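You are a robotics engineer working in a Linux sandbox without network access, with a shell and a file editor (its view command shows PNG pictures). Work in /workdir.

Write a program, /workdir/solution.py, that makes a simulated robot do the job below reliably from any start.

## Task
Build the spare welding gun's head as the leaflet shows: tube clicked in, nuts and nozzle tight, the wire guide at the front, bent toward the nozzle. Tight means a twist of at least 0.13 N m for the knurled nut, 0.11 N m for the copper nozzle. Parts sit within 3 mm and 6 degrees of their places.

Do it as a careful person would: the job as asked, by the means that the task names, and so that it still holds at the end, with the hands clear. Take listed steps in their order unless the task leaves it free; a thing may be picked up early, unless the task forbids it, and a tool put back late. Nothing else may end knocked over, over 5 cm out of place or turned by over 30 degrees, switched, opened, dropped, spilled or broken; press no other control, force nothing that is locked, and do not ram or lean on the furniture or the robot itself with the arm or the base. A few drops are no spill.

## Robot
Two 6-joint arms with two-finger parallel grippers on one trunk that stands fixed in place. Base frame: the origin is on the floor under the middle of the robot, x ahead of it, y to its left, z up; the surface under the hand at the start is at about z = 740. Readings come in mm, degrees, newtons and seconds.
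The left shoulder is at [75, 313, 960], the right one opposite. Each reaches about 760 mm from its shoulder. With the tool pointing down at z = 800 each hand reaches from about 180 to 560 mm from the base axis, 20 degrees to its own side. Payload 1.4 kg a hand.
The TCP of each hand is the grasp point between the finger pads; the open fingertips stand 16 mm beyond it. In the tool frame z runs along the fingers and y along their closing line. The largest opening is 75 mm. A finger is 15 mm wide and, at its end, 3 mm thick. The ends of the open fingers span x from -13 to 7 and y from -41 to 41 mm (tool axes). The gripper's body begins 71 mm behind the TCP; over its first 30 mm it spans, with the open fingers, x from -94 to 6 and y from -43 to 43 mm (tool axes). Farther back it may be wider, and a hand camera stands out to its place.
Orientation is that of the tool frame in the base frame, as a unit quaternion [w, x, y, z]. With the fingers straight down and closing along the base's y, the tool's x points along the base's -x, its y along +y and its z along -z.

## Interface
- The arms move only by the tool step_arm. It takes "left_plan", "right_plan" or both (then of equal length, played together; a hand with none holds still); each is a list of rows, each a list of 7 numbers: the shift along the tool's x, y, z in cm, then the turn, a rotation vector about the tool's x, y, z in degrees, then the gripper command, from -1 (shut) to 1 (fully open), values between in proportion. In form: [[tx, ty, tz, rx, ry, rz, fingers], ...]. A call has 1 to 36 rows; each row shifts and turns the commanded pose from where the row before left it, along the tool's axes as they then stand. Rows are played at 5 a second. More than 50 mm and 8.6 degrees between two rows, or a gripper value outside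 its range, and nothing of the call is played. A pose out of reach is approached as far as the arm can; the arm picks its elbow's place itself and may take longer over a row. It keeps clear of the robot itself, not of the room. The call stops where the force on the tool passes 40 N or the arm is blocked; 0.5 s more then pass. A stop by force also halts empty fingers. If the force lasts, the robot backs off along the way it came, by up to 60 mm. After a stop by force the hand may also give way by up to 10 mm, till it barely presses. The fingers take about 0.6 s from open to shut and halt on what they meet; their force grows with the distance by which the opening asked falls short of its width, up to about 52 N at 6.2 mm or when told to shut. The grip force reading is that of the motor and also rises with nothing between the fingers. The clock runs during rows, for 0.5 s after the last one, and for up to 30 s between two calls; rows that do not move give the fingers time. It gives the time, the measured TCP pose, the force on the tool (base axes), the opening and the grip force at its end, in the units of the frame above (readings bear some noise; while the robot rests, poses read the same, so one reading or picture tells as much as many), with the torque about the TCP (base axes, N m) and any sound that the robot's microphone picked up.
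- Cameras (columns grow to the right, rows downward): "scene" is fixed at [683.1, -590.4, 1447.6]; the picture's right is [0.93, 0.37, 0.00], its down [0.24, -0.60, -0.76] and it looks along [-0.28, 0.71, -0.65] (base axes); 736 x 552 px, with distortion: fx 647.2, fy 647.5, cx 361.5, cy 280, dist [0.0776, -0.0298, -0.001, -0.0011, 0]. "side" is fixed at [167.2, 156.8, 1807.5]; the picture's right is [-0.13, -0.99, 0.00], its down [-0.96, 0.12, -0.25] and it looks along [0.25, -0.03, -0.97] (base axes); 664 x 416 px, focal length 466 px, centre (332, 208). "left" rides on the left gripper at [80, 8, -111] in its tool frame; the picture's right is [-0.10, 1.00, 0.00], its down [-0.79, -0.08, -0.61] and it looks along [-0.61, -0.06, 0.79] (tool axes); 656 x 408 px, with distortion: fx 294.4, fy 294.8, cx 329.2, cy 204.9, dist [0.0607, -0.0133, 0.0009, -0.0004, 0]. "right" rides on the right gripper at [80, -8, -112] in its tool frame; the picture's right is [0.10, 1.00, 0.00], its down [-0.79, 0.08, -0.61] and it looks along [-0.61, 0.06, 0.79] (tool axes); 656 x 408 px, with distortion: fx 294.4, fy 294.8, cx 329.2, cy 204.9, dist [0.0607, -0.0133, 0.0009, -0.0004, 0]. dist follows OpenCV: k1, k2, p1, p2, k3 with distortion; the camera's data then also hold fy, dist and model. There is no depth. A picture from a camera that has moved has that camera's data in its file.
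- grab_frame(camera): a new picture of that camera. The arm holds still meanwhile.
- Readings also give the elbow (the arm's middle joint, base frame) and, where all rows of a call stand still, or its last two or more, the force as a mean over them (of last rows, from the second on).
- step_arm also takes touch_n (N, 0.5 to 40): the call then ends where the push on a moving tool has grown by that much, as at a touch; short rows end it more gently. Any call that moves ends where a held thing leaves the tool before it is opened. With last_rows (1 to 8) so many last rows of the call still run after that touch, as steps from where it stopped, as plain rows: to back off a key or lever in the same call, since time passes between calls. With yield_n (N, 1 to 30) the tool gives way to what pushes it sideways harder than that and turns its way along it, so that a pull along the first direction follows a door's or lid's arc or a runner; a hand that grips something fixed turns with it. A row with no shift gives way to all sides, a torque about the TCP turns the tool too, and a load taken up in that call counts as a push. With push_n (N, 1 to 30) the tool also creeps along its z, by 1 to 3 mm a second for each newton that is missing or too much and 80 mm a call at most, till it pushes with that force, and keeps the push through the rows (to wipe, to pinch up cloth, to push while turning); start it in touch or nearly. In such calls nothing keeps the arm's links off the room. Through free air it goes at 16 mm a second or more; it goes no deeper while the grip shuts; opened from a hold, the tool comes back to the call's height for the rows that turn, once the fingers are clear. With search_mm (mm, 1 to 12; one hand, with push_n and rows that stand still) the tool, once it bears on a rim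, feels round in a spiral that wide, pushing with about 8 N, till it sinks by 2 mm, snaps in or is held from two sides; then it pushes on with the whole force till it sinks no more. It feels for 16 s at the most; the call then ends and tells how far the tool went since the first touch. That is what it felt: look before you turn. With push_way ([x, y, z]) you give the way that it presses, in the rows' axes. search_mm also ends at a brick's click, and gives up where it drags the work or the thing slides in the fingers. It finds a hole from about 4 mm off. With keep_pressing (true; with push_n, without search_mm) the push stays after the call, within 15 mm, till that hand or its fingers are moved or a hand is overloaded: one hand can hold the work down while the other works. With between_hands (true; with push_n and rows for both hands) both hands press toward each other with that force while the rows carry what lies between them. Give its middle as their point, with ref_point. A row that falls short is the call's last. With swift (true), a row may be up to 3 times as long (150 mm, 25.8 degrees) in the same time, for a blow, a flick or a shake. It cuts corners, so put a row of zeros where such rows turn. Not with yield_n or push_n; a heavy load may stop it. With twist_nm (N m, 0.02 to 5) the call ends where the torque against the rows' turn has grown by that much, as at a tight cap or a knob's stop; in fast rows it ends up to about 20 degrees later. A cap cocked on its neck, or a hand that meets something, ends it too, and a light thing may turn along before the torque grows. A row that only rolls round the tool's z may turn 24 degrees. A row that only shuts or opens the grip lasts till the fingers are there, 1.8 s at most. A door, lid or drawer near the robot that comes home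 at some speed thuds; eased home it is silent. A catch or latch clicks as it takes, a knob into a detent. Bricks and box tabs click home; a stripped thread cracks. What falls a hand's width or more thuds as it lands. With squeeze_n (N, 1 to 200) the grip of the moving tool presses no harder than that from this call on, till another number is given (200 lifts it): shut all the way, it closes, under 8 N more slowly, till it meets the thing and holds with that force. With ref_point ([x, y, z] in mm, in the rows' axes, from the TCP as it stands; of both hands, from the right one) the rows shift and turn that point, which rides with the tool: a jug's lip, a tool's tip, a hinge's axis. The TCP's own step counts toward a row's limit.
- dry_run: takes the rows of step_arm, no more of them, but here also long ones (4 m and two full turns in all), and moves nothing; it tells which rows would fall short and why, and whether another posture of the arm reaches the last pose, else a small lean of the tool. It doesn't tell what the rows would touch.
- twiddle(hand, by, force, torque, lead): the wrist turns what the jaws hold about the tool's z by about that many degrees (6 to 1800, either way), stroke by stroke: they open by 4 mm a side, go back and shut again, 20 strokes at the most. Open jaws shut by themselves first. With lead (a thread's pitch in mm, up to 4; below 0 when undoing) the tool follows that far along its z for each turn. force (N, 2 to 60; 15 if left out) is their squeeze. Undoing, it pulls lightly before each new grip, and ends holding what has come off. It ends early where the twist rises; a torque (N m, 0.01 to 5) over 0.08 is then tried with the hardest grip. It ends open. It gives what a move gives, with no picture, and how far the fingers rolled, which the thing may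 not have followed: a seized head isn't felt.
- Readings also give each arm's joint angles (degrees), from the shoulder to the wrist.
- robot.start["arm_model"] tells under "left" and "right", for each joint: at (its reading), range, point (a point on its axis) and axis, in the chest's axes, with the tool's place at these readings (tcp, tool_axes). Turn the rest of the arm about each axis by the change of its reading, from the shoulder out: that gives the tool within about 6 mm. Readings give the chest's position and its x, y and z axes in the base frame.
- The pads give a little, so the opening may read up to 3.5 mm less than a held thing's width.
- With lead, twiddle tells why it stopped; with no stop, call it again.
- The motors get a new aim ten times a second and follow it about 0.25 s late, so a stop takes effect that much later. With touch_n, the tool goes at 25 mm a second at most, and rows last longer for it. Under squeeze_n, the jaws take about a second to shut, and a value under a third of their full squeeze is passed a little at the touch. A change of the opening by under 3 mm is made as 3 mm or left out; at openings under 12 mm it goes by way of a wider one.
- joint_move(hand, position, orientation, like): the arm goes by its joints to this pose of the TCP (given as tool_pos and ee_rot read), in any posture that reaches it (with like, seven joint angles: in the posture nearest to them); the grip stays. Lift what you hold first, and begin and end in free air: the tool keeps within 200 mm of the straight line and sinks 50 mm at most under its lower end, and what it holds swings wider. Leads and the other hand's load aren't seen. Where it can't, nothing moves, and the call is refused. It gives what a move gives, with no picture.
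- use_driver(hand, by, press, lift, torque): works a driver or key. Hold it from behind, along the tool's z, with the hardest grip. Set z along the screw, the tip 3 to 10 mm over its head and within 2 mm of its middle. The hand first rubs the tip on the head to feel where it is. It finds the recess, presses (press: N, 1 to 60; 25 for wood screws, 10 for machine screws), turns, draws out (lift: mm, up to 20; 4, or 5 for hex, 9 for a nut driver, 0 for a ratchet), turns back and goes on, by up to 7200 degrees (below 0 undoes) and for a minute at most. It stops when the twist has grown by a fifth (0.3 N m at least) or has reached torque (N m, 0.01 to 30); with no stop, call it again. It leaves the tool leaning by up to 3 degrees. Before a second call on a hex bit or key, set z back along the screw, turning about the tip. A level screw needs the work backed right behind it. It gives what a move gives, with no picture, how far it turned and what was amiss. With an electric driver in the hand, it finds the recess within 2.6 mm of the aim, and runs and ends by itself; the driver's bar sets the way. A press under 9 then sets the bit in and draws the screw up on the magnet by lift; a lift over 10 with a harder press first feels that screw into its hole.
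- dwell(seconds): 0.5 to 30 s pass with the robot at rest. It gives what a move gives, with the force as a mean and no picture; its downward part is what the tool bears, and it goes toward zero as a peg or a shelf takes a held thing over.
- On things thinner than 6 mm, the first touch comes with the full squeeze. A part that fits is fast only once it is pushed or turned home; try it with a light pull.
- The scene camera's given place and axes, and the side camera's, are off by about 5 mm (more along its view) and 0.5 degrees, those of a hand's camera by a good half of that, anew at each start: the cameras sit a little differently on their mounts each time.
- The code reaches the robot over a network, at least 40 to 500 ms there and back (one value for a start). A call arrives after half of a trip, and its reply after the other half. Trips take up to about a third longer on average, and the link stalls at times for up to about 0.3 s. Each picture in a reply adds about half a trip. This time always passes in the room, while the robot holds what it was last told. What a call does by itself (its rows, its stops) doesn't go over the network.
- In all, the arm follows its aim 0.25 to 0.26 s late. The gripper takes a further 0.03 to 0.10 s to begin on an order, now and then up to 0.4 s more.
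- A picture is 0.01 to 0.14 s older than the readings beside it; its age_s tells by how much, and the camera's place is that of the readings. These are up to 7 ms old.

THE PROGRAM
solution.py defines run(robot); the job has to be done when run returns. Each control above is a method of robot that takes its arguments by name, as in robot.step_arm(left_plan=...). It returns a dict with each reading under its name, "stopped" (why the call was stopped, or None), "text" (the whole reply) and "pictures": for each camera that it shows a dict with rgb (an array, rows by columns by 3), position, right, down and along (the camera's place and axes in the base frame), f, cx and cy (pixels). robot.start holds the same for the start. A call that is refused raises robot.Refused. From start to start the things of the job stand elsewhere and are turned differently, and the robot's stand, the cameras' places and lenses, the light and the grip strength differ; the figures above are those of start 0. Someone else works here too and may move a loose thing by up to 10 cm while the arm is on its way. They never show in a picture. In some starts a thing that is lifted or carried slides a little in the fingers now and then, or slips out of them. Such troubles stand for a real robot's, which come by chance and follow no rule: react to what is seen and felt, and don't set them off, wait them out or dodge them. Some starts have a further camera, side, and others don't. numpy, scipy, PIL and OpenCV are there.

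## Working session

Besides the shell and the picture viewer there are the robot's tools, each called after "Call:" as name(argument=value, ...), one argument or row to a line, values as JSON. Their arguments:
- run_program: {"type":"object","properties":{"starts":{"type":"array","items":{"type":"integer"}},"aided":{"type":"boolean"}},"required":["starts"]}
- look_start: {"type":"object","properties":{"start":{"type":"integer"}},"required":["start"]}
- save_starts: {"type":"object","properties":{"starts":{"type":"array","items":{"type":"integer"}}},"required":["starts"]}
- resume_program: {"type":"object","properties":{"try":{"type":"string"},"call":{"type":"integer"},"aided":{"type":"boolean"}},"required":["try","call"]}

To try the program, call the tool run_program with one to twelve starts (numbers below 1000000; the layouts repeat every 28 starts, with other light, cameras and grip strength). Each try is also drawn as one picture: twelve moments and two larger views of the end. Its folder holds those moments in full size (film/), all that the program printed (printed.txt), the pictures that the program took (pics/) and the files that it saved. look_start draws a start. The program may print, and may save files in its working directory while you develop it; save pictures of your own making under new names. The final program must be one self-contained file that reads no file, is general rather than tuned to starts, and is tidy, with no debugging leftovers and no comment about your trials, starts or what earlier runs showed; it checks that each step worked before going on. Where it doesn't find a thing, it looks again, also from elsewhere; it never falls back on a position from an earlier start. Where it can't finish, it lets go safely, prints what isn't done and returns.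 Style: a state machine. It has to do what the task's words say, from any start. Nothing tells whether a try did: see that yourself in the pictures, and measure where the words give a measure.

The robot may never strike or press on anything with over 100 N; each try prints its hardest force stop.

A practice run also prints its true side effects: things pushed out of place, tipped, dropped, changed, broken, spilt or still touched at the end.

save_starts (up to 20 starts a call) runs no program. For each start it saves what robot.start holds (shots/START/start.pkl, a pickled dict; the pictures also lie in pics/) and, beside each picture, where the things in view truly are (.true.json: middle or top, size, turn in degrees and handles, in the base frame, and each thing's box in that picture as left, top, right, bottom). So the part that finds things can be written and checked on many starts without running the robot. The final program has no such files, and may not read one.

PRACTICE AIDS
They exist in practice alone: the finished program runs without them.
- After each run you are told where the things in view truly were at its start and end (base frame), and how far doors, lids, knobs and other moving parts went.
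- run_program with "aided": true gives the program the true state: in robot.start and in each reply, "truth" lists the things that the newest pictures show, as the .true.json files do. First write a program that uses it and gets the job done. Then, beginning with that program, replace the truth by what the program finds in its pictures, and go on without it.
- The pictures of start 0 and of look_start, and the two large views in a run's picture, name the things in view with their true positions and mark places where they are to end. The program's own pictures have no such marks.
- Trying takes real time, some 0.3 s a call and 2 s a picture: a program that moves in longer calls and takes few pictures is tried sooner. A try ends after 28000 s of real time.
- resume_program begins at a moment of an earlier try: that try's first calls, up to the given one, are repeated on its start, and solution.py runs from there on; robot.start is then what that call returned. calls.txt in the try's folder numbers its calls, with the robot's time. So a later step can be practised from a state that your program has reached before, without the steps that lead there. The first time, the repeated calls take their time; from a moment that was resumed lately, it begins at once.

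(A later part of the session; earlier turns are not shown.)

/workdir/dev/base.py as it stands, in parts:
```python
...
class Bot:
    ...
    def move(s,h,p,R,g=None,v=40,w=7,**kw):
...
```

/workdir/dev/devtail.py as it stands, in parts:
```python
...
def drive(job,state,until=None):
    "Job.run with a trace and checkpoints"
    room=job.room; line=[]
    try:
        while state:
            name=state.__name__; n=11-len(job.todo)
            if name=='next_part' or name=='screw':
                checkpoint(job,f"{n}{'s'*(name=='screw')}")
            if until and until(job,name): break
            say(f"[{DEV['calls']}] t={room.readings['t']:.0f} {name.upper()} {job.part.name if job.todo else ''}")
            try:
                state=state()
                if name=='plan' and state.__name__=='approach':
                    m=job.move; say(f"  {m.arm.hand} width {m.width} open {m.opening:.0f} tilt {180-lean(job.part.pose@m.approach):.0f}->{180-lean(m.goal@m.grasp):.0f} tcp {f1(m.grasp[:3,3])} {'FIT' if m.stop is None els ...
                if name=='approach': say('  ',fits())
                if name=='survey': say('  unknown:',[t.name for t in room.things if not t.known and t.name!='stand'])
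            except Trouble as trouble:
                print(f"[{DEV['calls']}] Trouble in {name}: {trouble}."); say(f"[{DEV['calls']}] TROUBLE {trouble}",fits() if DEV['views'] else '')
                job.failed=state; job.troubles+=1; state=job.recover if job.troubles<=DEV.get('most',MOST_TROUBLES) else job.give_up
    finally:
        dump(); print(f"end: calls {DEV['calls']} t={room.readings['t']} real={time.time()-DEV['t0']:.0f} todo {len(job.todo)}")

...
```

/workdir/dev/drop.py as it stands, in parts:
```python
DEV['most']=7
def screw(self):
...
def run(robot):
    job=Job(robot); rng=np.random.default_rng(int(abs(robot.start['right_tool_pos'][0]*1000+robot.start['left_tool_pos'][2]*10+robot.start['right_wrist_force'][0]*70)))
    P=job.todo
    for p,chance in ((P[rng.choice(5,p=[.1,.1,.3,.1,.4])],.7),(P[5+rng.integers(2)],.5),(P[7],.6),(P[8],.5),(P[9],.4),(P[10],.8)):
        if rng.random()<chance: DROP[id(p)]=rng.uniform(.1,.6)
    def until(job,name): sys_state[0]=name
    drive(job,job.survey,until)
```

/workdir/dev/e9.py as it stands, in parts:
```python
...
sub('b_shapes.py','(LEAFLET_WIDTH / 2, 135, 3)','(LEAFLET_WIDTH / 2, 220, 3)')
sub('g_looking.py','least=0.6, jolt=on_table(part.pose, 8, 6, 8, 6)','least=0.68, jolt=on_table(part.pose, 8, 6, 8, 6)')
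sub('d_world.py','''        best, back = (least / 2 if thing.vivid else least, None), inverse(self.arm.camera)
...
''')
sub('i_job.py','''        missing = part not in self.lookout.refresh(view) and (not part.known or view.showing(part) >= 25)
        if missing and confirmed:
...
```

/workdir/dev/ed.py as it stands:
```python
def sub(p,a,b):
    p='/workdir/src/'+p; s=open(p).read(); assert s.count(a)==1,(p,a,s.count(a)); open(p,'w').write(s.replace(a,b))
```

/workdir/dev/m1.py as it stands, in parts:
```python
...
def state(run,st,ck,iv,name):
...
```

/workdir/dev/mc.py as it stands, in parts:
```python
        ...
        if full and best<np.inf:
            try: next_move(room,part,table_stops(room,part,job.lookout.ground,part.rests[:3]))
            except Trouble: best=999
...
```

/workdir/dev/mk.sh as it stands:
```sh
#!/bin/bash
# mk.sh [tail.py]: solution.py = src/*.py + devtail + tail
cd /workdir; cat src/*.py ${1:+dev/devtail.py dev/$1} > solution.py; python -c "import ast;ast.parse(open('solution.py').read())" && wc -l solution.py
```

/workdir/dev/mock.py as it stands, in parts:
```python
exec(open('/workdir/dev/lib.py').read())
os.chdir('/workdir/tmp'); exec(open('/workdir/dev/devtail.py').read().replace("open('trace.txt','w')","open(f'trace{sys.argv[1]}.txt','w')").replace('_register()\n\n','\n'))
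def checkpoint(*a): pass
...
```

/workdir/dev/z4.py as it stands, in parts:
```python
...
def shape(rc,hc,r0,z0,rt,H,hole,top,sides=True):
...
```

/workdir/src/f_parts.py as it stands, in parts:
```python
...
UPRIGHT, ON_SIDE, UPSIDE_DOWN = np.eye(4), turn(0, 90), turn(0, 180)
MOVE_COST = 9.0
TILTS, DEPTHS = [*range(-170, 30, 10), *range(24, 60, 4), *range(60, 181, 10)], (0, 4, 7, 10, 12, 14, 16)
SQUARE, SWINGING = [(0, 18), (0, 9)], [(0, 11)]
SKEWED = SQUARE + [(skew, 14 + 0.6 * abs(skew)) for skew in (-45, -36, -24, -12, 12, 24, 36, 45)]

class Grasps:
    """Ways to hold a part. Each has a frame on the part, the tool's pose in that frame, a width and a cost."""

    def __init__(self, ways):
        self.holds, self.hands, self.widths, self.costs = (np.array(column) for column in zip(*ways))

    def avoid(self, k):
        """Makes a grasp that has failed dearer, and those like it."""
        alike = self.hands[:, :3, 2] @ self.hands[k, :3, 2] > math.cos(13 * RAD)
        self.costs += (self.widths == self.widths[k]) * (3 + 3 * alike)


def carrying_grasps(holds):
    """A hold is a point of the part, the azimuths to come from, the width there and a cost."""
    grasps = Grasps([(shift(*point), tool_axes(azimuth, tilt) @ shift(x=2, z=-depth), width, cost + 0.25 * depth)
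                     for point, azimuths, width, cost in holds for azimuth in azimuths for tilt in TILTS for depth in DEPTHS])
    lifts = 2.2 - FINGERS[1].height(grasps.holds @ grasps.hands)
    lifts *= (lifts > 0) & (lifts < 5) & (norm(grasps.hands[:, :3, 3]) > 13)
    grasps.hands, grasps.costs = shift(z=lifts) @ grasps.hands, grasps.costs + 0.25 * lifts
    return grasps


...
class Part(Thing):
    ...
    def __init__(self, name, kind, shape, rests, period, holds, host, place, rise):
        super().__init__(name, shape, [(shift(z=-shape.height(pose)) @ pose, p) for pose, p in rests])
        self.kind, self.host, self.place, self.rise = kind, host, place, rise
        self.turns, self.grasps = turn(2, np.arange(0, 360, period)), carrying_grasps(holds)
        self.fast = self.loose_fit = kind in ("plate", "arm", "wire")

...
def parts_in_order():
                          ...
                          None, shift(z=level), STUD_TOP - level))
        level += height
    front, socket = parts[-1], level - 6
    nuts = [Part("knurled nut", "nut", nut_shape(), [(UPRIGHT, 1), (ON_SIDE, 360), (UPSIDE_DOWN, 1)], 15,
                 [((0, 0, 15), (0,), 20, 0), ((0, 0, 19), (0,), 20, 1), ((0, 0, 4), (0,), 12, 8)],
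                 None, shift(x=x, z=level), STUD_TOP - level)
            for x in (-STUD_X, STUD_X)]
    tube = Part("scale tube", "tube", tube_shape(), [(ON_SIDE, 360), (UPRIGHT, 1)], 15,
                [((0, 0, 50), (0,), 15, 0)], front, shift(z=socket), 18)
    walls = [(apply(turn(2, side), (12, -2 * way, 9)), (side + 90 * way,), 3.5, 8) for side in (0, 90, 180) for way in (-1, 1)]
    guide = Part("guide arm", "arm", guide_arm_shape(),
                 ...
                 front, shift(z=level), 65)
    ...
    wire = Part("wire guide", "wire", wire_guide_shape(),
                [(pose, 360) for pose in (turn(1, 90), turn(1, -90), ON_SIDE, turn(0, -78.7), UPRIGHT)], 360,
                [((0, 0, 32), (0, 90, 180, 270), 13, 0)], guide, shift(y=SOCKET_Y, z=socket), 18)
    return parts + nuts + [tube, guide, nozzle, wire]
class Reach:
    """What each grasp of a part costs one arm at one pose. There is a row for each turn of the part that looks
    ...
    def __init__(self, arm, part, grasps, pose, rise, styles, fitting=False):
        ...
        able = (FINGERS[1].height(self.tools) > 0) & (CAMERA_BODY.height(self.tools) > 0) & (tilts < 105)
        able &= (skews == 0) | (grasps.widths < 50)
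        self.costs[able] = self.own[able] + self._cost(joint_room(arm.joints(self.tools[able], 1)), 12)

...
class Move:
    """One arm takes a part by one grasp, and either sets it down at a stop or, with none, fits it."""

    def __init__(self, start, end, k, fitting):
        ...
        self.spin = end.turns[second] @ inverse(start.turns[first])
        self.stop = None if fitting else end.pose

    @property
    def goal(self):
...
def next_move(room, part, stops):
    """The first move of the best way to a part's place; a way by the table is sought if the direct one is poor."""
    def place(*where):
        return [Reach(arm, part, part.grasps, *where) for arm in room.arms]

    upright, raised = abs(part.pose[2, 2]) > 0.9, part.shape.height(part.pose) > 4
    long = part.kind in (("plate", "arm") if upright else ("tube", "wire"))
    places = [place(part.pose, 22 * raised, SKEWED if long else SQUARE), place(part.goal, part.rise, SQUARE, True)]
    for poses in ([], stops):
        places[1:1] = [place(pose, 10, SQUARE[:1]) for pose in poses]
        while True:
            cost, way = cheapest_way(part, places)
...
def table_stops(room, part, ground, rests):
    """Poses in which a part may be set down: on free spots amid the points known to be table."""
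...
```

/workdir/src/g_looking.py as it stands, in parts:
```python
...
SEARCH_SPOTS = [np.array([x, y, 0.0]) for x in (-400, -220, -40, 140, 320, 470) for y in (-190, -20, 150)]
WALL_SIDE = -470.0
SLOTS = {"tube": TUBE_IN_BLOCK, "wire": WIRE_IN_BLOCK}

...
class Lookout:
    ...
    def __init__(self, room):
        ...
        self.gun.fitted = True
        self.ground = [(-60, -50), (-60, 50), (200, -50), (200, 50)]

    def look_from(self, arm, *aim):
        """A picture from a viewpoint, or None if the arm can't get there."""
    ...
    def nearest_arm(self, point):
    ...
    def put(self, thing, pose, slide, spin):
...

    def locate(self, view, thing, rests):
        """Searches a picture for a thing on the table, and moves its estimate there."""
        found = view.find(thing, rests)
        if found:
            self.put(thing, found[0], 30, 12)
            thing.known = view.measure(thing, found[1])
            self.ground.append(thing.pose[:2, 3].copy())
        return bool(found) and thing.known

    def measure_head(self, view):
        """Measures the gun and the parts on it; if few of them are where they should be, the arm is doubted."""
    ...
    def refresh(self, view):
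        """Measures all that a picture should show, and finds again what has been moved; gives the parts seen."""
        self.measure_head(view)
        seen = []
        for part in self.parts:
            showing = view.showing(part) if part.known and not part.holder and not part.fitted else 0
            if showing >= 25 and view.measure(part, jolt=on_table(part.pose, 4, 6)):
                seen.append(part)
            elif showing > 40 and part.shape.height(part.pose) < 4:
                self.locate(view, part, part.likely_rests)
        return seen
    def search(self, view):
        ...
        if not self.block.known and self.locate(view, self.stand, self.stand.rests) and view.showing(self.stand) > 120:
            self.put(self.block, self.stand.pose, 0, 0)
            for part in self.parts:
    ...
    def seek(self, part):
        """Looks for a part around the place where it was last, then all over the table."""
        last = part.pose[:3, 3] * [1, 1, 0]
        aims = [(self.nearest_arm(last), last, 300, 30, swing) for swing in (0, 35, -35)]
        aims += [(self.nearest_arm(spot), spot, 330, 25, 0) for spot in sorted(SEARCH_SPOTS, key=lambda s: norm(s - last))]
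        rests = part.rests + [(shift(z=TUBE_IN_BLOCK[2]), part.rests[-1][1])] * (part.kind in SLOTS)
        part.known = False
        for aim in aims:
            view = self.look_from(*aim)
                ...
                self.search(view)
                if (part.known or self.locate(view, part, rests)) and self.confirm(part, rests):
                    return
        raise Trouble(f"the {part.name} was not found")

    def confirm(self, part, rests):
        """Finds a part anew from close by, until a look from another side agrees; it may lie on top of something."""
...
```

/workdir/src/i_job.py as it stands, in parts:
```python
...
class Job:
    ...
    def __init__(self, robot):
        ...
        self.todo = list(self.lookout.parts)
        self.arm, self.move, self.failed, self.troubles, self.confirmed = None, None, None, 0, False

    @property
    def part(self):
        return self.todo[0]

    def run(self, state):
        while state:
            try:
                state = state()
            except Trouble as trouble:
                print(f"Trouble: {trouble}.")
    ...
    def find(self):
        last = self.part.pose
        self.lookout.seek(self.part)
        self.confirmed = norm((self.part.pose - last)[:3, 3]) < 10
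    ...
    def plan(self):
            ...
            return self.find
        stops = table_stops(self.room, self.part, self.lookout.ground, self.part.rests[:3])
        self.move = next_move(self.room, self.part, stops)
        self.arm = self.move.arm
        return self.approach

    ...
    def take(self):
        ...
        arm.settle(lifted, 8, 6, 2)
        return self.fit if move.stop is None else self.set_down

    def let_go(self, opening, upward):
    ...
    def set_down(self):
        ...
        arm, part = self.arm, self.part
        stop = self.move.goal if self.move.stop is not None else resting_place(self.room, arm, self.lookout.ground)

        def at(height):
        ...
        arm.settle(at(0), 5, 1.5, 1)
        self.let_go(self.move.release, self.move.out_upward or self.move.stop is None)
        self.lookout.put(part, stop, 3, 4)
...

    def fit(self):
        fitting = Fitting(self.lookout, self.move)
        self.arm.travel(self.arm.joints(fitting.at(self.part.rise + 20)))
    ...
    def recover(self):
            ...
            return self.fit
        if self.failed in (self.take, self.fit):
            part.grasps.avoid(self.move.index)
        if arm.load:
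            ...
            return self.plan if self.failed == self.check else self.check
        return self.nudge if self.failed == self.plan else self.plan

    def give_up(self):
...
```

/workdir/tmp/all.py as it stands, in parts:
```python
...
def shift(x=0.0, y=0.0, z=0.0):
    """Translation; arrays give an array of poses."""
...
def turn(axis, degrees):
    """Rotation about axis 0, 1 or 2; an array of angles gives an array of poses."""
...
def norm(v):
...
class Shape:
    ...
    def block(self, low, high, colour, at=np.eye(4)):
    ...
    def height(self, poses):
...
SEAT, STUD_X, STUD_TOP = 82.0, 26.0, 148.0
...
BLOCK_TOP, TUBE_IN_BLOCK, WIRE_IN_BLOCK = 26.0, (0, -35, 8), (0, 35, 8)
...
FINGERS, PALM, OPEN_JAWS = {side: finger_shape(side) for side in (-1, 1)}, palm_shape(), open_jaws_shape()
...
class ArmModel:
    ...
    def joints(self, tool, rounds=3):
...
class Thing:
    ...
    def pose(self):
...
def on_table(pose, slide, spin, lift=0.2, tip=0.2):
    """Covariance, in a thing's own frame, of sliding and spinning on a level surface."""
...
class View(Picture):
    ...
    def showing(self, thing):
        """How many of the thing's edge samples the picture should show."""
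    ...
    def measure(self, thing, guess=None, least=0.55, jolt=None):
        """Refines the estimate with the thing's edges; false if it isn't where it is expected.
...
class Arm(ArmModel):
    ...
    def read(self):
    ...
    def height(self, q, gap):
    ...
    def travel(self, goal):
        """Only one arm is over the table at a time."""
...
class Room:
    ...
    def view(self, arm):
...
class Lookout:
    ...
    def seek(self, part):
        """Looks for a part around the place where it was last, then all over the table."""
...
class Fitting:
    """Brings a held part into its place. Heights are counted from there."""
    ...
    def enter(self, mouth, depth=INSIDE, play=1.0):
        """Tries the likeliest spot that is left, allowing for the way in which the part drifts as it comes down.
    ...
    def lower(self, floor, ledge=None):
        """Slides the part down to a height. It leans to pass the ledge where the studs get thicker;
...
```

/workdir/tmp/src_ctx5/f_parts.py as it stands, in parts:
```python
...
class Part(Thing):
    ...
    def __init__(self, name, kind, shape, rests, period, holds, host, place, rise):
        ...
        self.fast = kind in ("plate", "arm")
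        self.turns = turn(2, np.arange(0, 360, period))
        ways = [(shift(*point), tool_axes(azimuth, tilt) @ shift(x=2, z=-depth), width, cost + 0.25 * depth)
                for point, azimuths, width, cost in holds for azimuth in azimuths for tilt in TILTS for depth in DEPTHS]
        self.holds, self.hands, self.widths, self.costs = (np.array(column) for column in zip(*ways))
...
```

View /workdir/tmp/a.png

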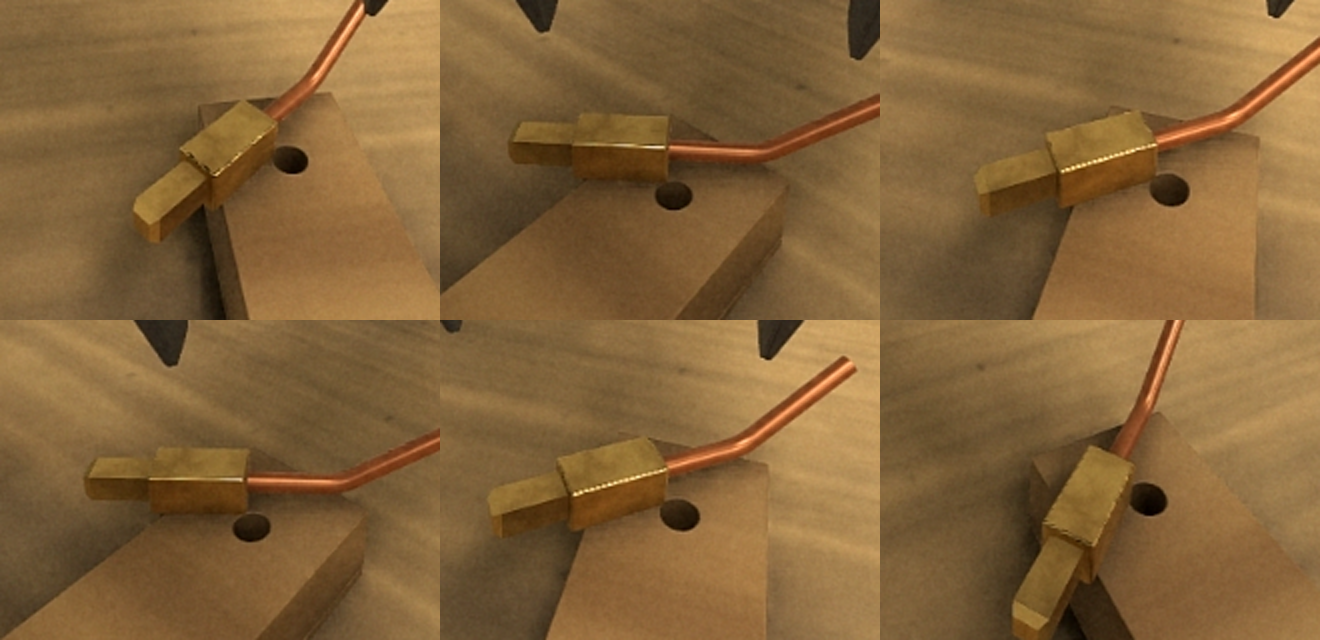

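```bash
cd /workdir/dev; cp -r ../src ../tmp/src_049; python - <<'E'
from ed import sub
f='f_parts.py'
sub(f,'''def carrying_grasps(holds):
    """A hold is a point of the part, the azimuths to come from, the width there and a cost."""
''','''def carrying_grasps(holds, rests):
    """A hold is a point of the part, the azimuths to come from, the width there and a cost.
    Shallow grasps are raised so far that the fingers clear the table on which the part rests."""
''')
sub(f,'''    lifts = 2.2 - FINGERS[1].height(grasps.holds @ grasps.hands)
    lifts *= (lifts > 0) & (lifts < 5) & (norm(grasps.hands[:, :3, 3]) > 13)
    grasps.hands, grasps.costs = shift(z=lifts) @ grasps.hands, grasps.costs + 0.25 * lifts
    return grasps
''','''    shallow = norm(grasps.hands[:, :3, 3]) > 13
    for rest in rests:
        tools = rest @ grasps.holds @ grasps.hands
        lifts = 2.2 - FINGERS[1].height(tools)
        lifts *= (lifts > 0) & (lifts < 5) & shallow & (np.abs(tools[:, 2, 1]) < 0.01)
        grasps.hands, grasps.costs = shift(*np.outer(rest[2, :3], lifts)) @ grasps.hands, grasps.costs + 0.25 * lifts
    return grasps
''')
sub(f,'''        self.turns, self.grasps = turn(2, np.arange(0, 360, period)), carrying_grasps(holds)
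''','''        self.turns = turn(2, np.arange(0, 360, period))
        self.grasps = carrying_grasps(holds, [rest @ spin for rest, _ in self.rests[:4] for spin in self.turns])
''')
sub(f,"(-45, -36, -24, -12, 12, 24, 36, 45)","(-60, -48, -36, -24, -12, 12, 24, 36, 48, 60)")
sub(f,"[((0, 0, 50), (0,), 15, 0)], front","[((0, 0, 50), (0,), 15, 0), ((0, 0, 28), (0,), 15, 12)], front")
sub(f,"[((0, 0, 32), (0, 90, 180, 270), 13, 0)], guide","[((0, 0, z), (0, 90, 180, 270), width, cost) for z, width, cost in ((32, 13, 0), (8, 8, 12), (58, 5.6, 12))],\n                guide")
sub(f,'''    def place(*where):
        return [Reach(arm, part, part.grasps, *where) for arm in room.arms]

    upright, raised = abs(part.pose[2, 2]) > 0.9, part.shape.height(part.pose) > 4
    long = part.kind in (("plate", "arm") if upright else ("tube", "wire"))
    places = [place(part.pose, 22 * raised, SKEWED if long else SQUARE), place(part.goal, part.rise, SQUARE, True)]
    for poses in ([], stops):
        places[1:1] = [place(pose, 10, SQUARE[:1]) for pose in poses]
''','''    def place(*where):
        return [Reach(arm, part, part.grasps, *where) for arm in room.arms]

    long = part.kind in (("plate", "arm") if abs(part.pose[2, 2]) > 0.9 else ("tube", "wire"))
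    places = [place(part.pose, 22 * part.raised(part.pose), SKEWED if long else SQUARE), place(part.goal, part.rise, SQUARE, True)]
    for poses in ([], stops):
        places[1:1] = [place(pose, 10 + 12 * part.raised(pose), SQUARE[:1], part.raised(pose)) for pose in poses]
''')
sub(f,'''    @property
    def over_head(self):
        return norm((self.pose - self.goal)[:2, 3]) < 40 and self.pose[2, 3] > SEAT - 10
''','''    @property
    def over_head(self):
        return norm((self.pose - self.goal)[:2, 3]) < 40 and self.pose[2, 3] > SEAT - 10

    def raised(self, pose):
        """Whether the part, at a pose, is borne by something else than the table."""
        return self.shape.height(pose) > 4
''')
f='g_looking.py'
sub(f,"elif showing > 40 and part.shape.height(part.pose) < 4:\n                self.locate(view, part, part.likely_rests)","elif showing > 40 and not part.raised(part.pose):\n                self.locate(view, part, part.likely_rests, 150)")
sub(f,'''    def locate(self, view, thing, rests):
        """Searches a picture for a thing on the table, and moves its estimate there."""
        found = view.find(thing, rests)
        if found:
            self.put(thing, found[0], 30, 12)
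            thing.known = view.measure(thing, found[1])
            self.ground.append(thing.pose[:2, 3].copy())
        return bool(found) and thing.known
''','''    def locate(self, view, thing, rests, radius=np.inf):
        """Searches a picture for a thing on the table, within a radius of its estimate, and moves that there."""
        found = view.find(thing, rests)
        if not found or norm((found[0] - thing.pose)[:3, 3]) > radius:
            return False
        self.put(thing, found[0], 30, 12)
        thing.known = view.measure(thing, found[1])
        self.ground.append(thing.pose[:2, 3].copy())
        return thing.known
''')
sub(f,'''        self.measure_head(view)
        seen = []
''','''        self.measure_head(view)
        if self.block.known and view.showing(self.block) > 40:
            view.measure(self.block, least=0.7, jolt=on_table(self.block.pose, 2, 2))
        seen = []
''')
sub(f,"self.put(self.block, self.stand.pose, 0, 0)","self.put(self.block, self.stand.pose, 4, 3)")
f='i_job.py'
sub(f,'''        stops = table_stops(self.room, self.part, self.lookout.ground, self.part.rests[:3])
''','''        stops = table_stops(self.room, self.part, self.lookout.ground, self.part.rests[:3])
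        if self.part.kind == "wire":
            stops += list(self.lookout.block.pose @ shift(*TUBE_IN_BLOCK) @ turn(2, np.arange(0, 360, 20)))
''')
E
cat > plan.py <<'E'
def plan_of(job):
    job.part.known=True; job.plan(); return job.move
E
python - <<'E'
s=open('mc.py').read().replace("next_move(room,part,table_stops(room,part,job.lookout.ground,part.rests[:3]))","part.known=True; job.plan()")
open('mc.py','w').write(s)
E
export OMP_NUM_THREADS=1; (python mc.py wire 30 f > ../tmp/o1 2>&1 &  python mc.py tube 16 f > ../tmp/o2 2>&1; wait); cat ../tmp/o1 ../tmp/o2
```

```text
59 wire ok 1.00 easy 1.00 noway 0 5.3s each
 fails []
67 wire ok 0.87 easy 0.87 noway 2 4.2s each
 fails [[182, 140], [73, 147], [153, 148], [4, 114]]
59 tube ok 1.00 easy 1.00 noway 0 14.6s each
 fails []
67 tube ok 0.75 easy 0.69 noway 0 11.4s each
 fails [[75, 48], [12, 152], [87, 154], [199, 149]]
```

```bash
cd /workdir/dev; python - <<'E'
from ed import sub
f='f_parts.py'
sub(f,"MOVE_COST = 9.0\n","MOVE_COST, SPARE = 9.0, 20.0\n")
sub(f,'''    """Ways to hold a part. Each has a frame on the part, the tool's pose in that frame, a width and a cost."""
''','''    """Ways to hold a part. Each has a frame on the part, the tool's pose in that frame, a width and a cost.
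    The spare ones are good for carrying, but not for fitting."""
''')
sub(f,'''(np.array(column) for column in zip(*ways))
''','''(np.array(column) for column in zip(*ways))
        self.spare = self.costs >= SPARE
''')
sub(f,"((0, 0, 28), (0,), 15, 12)","((0, 0, 28), (0,), 15, SPARE)")
sub(f,"(8, 8, 12), (58, 5.6, 12)","(8, 8, SPARE), (58, 5.6, SPARE)")
sub(f,"        able &= (skews == 0) | (grasps.widths < 50)\n","        able &= ((skews == 0) | (grasps.widths < 50)) & ~(grasps.spare & fitting)\n")
sub(f,'''        self.stop = None if fitting else end.pose
''','''        self.stop = None if fitting else end.pose
        self.to_table = not self.part.raised(end.pose)
''')
sub(f,'''    """One arm takes a part by one grasp, and either sets it down at a stop or, with none, fits it."""''','''    """One arm takes a part by one grasp, and either leaves it at a stop or, with none, fits it."""''')
f='i_job.py'
sub(f,"        return self.fit if move.stop is None else self.set_down\n","        return self.fit if move.stop is None else self.set_down if move.to_table else self.stand_up\n")
sub(f,"stop = self.move.goal if self.move.stop is not None else resting_place","stop = self.move.goal if self.move.to_table else resting_place")
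sub(f,"self.move.out_upward or self.move.stop is None)","self.move.out_upward or not self.move.to_table)")
sub(f,'''    def fit(self):
''','''    def stand_up(self):
        """Leaves the wire guide in the block, where it can be taken by any of its sides."""
        fitting = Fitting(self.lookout, self.move)
        self.arm.travel(self.arm.joints(fitting.at(self.part.rise + 20)))
        fitting.enter(self.part.rise, 5.5, 1.6)
        fitting.lower(0)
        self.let_go(self.move.release, self.move.out_upward)
        self.lookout.put(self.part, self.move.goal, 2, 5)
        return self.plan

    def fit(self):
''')
sub(f,'''        if self.failed in (self.take, self.fit):
''','''        if self.failed in (self.take, self.fit, self.stand_up):
''')
sub(f,'''        return self.nudge if self.failed == self.plan else self.plan
''','''        if self.failed == self.plan:
            return self.nudge if self.last == self.find else self.find
        return self.plan
''')
sub(f,'''                state = state()
''','''                self.last, state = state, state()
''')
sub(f,'''        self.arm, self.move, self.failed, self.troubles, self.confirmed = None, None, None, 0, False
''','''        self.arm = self.move = self.last = self.failed = None
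        self.troubles, self.confirmed = 0, False
''')
sub(f,"self.lookout.seek(self.part)","self.lookout.seek(self.part, self.troubles)")
s=open('devtail.py').read().replace("                state=state()\n","                job.last,state=state,state()\n"); open('devtail.py','w').write(s)
E
grep -n "def sub" -A8 ed.py
```

```text
1:def sub(p,a,b):
2-    p='/workdir/src/'+p; s=open(p).read(); assert s.count(a)==1,(p,a,s.count(a)); open(p,'w').write(s.replace(a,b))
```

```bash
cd /workdir/dev; python - <<'E'
from ed import sub
sub('i_job.py',"self.lookout.seek(self.part, self.troubles)","self.lookout.seek(self.part)")
f='g_looking.py'
sub(f,'''        """Looks for a part around the place where it was last, then all over the table."""
        last = part.pose[:3, 3] * [1, 1, 0]
        aims = [(self.nearest_arm(last), last, 300, 30, swing) for swing in (0, 35, -35)]
        aims += [(self.nearest_arm(spot), spot, 330, 25, 0) for spot in sorted(SEARCH_SPOTS, key=lambda s: norm(s - last))]
''','''        """Looks for a part around the place where it was last, then all over the table.
        Where it is hidden from close by, two sightings that agree will do."""
        last, sightings = part.pose[:3, 3] * [1, 1, 0], []
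        aims = [(self.nearest_arm(last), last, 300, 30, swing) for swing in (0, 35, -35)]
        aims += [(self.nearest_arm(spot), spot, 330, *SEARCH_ANGLES[self.misses % len(SEARCH_ANGLES)])
                 for spot in sorted(SEARCH_SPOTS, key=lambda spot: norm(spot - last))]
''')
sub(f,'''                if (part.known or self.locate(view, part, rests)) and self.confirm(part, rests):
                    return
        raise''','''                if part.known or self.locate(view, part, rests):
                    pose = part.pose
                    if self.confirm(part, rests):
                        return
                    if any(norm((pose - other)[:3, 3]) < 5 for other in sightings):
                        self.put(part, pose, 3, 4)
                        return
                    sightings.append(pose)
        self.misses += 1
        raise''')
sub(f,"WALL_SIDE = -470.0\n","SEARCH_ANGLES = ((25, 0), (60, -20), (50, 25))\nWALL_SIDE = -470.0\n")
sub(f,"(200, -50), (200, 50)]\n","(200, -50), (200, 50)]\n        self.misses = 0\n")
E
sed -n 1,200p mock.py | head -70
```

```text
exec(open('/workdir/dev/lib.py').read())
os.chdir('/workdir/tmp'); exec(open('/workdir/dev/devtail.py').read().replace("open('trace.txt','w')","open(f'trace{sys.argv[1]}.txt','w')").replace('_register()\n\n','\n'))
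def checkpoint(*a): pass
def dump(): pass
class Mock:
    class Refused(Exception): pass
    def __init__(s,st):
        s.start=start(st); s.r={k:v for k,v in s.start.items() if k!='pictures'}; s.T={}; s.t=0; s.turned=0
        for h in HANDS:
            T=shift(*s.r[h+'_tool_pos']); T[:3,:3]=Rotation.from_quat(np.roll(s.r[h+'_ee_rot'],-1)).as_matrix(); s.T[h]=T
    def joint_move(s,**kw): return dict(s.r)
    def step_arm(s,**kw):
        h='left' if 'left_plan' in kw else 'right'; rows=np.array(kw[h+'_plan']); T=s.T[h]; stop=None; text=''; job=s.job
        assert 1<=len(rows)<=36 and (norm(rows[:,:3])<=5).all() and (norm(rows[:,3:6])<=8.6).all(), rows
        if 'twist_nm' in kw:
            s.turned+=1
            if s.turned>2: rows=rows[:1]; stop='the torque grew'
        elif not job.todo or job.part.kind not in TIGHT or job.arm.load: s.turned=0
        for r in rows: T=T@twist(r[:6]*[10,10,10,1,1,1])
        s.T[h]=T; s.t+=len(rows)*.2+.9; gap=(rows[-1,6]+1)/2*75
        if gap<1: gap=(job.move.width if s.state!='screw' else 20)-1
        s.r.update({h+'_tool_pos':T[:3,3],h+'_ee_rot':np.roll(Rotation.from_matrix(T[:3,:3]).as_quat(),1),h+'_finger_gap':gap,'t':s.t,'stopped':stop,'text':text})
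        return dict(s.r)
class FV:
    def showing(s,p): return 100
Room.view=lambda self,arm: DEV['views'].append(dict(fits=[])) or FV()
Lookout.glance=lambda self,arm,part: part.pose
Lookout.refresh=lambda self,v: self.parts
Lookout.measure_head=lambda self,v: None
Lookout.sight=lambda self,arm: True
def _insp(self,arm,part): part.node.pose=part.goal; yield np.zeros(6)
Lookout.inspect=_insp
_note=lambda *a: None
Arm.press=lambda self,p,f: True

for st in map(int,sys.argv[1:]):
    m=Mock(st); job=m.job=true_job(st,m); say('=====',st)
    def until(job,name): m.state=name; return False
    import io,contextlib
    b=io.StringIO()
    with contextlib.redirect_stdout(b): drive(job,job.next_part,until)
    print(st,[l for l in b.getvalue().split('\n') if l and 'is in its place' not in l],flush=True)
```

```bash
cd /workdir/dev; export OMP_NUM_THREADS=1; (python mock.py 1 7 > ../tmp/o1 2>&1 &  python mock.py 4 11 > ../tmp/o2 2>&1; wait); cat ../tmp/o1 ../tmp/o2; grep -h "width" ../tmp/trace1.txt | cut -c1-140; sed -i "s/,.7),(P\[5+rng.integers(2)\],.5),(P\[7\],.6),(P\[8\],.5),(P\[9\],.4),(P\[10\],.8))/,.4),(P[5+rng.integers(2)],.3),(P[7],.6),(P[8],.3),(P[9],.4),(P[10],1))/; s/rng.uniform(.1,.6)/rng.uniform(.1,.85)/; s/DEV\['most'\]=7/DEV['most']=8/" drop.py; grep -n "chance" drop.py; ./mk.sh drop.py
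```

```text
1 ['end: calls 246 t=496.00000000000125 real=49 todo 0']
7 ['end: calls 507 t=525.3000000000015 real=130 todo 0']
4 ['end: calls 243 t=506.3000000000013 real=58 todo 0']
11 ['end: calls 506 t=540.5000000000014 real=104 todo 0']
  left width 40 open 58 tilt 30->30 tcp [-6.3 0.0 20.9] FIT at [-177.0 -113.0 -0.1] lean 0
  left width 40 open 61 tilt 52->52 tcp [35.8 -0.0 17.3] FIT at [56.0 118.0 -0.1] lean 0
  left width 40 open 75 tilt 30->30 tcp [6.3 0.0 19.4] FIT at [-384.0 -16.0 -0.2] lean 0
  left width 72 open 75 tilt 32->32 tcp [0.0 10.2 19.4] FIT at [-239.0 81.0 -0.1] lean 0
  left width 72 open 75 tilt 32->32 tcp [0.0 9.1 19.4] FIT at [-211.0 -5.0 -0.1] lean 0
  left width 20 open 38 tilt 32->32 tcp [5.7 -5.7 24.1] FIT at [-43.0 -98.0 0.0] lean 0
  right width 20 open 38 tilt 32->32 tcp [6.4 6.4 25.8] FIT at [164.0 -102.0 0.0] lean 0
  right width 15 open 33 tilt 40->40 tcp [-1.1 -1.1 48.7] FIT at [250.0 -15.0 7.5] lean 0
  left width 17.7 open 27 tilt 36->36 tcp [-0.0 -41.0 19.0] FIT at [144.0 -29.2 0.0] lean 0
  left width 22 open 40 tilt 36->36 tcp [-5.5 -9.5 19.0] FIT at [215.0 -139.0 0.0] lean 0
  right width 13.0 open 31 tilt 36->36 tcp [-0.0 -8.7 40.5] FIT at [250.0 54.3 7.4] lean 0
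  left width 40 open 68 tilt 32->32 tcp [10.2 -0.0 19.4] FIT at [-162.0 117.0 -0.1] lean 0
  left width 40 open 58 tilt 32->32 tcp [-10.2 0.0 19.4] FIT at [-271.0 -156.0 -0.1] lean 0
  left width 40 open 58 tilt 32->32 tcp [10.2 -0.0 19.4] FIT at [-120.0 -108.0 -0.2] lean 0
  left width 40 open 58 tilt 32->32 tcp [-10.2 0.0 19.4] FIT at [-286.0 -68.0 -0.1] lean 0
  left width 40 open 58 tilt 32->32 tcp [-10.2 0.0 19.4] FIT at [-147.0 15.0 -0.1] lean 0
  left width 20 open 38 tilt 28->28 tcp [1.9 -7.1 24.7] FIT at [-28.0 -179.0 0.0] lean 0
  right width 20 open 38 tilt 32->32 tcp [-4.0 7.0 24.1] FIT at [-50.0 -98.0 0.0] lean 0
  right width 15 open 33 tilt 32->32 tcp [-1.5 -0.8 48.9] FIT at [250.0 -15.0 7.5] lean 0
  right width 27.5 open 46 tilt 32->32 tcp [-0.0 -9.1 19.2] STAGE [185.0 -120.0] at [90.8 77.8 0.0] lean 0
  left width 17.7 open 36 tilt 32->32 tcp [-0.0 -39.1 19.2] FIT at [185.0 -120.0 0.0] lean 0
  right width 22 open 40 tilt 28->80 tcp [0.0 7.2 6.2] FIT at [126.9 -215.8 14.9] lean 108
  right width 13.0 open 31 tilt 32->32 tcp [-0.0 -9.1 42.8] FIT at [250.0 54.3 7.4] lean 0
20:    for p,chance in ((P[rng.choice(5,p=[.1,.1,.3,.1,.4])],.4),(P[5+rng.integers(2)],.3),(P[7],.6),(P[8],.3),(P[9],.4),(P[10],1)):
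21:        if rng.random()<chance: DROP[id(p)]=rng.uniform(.1,.85)
2400 solution.py
```

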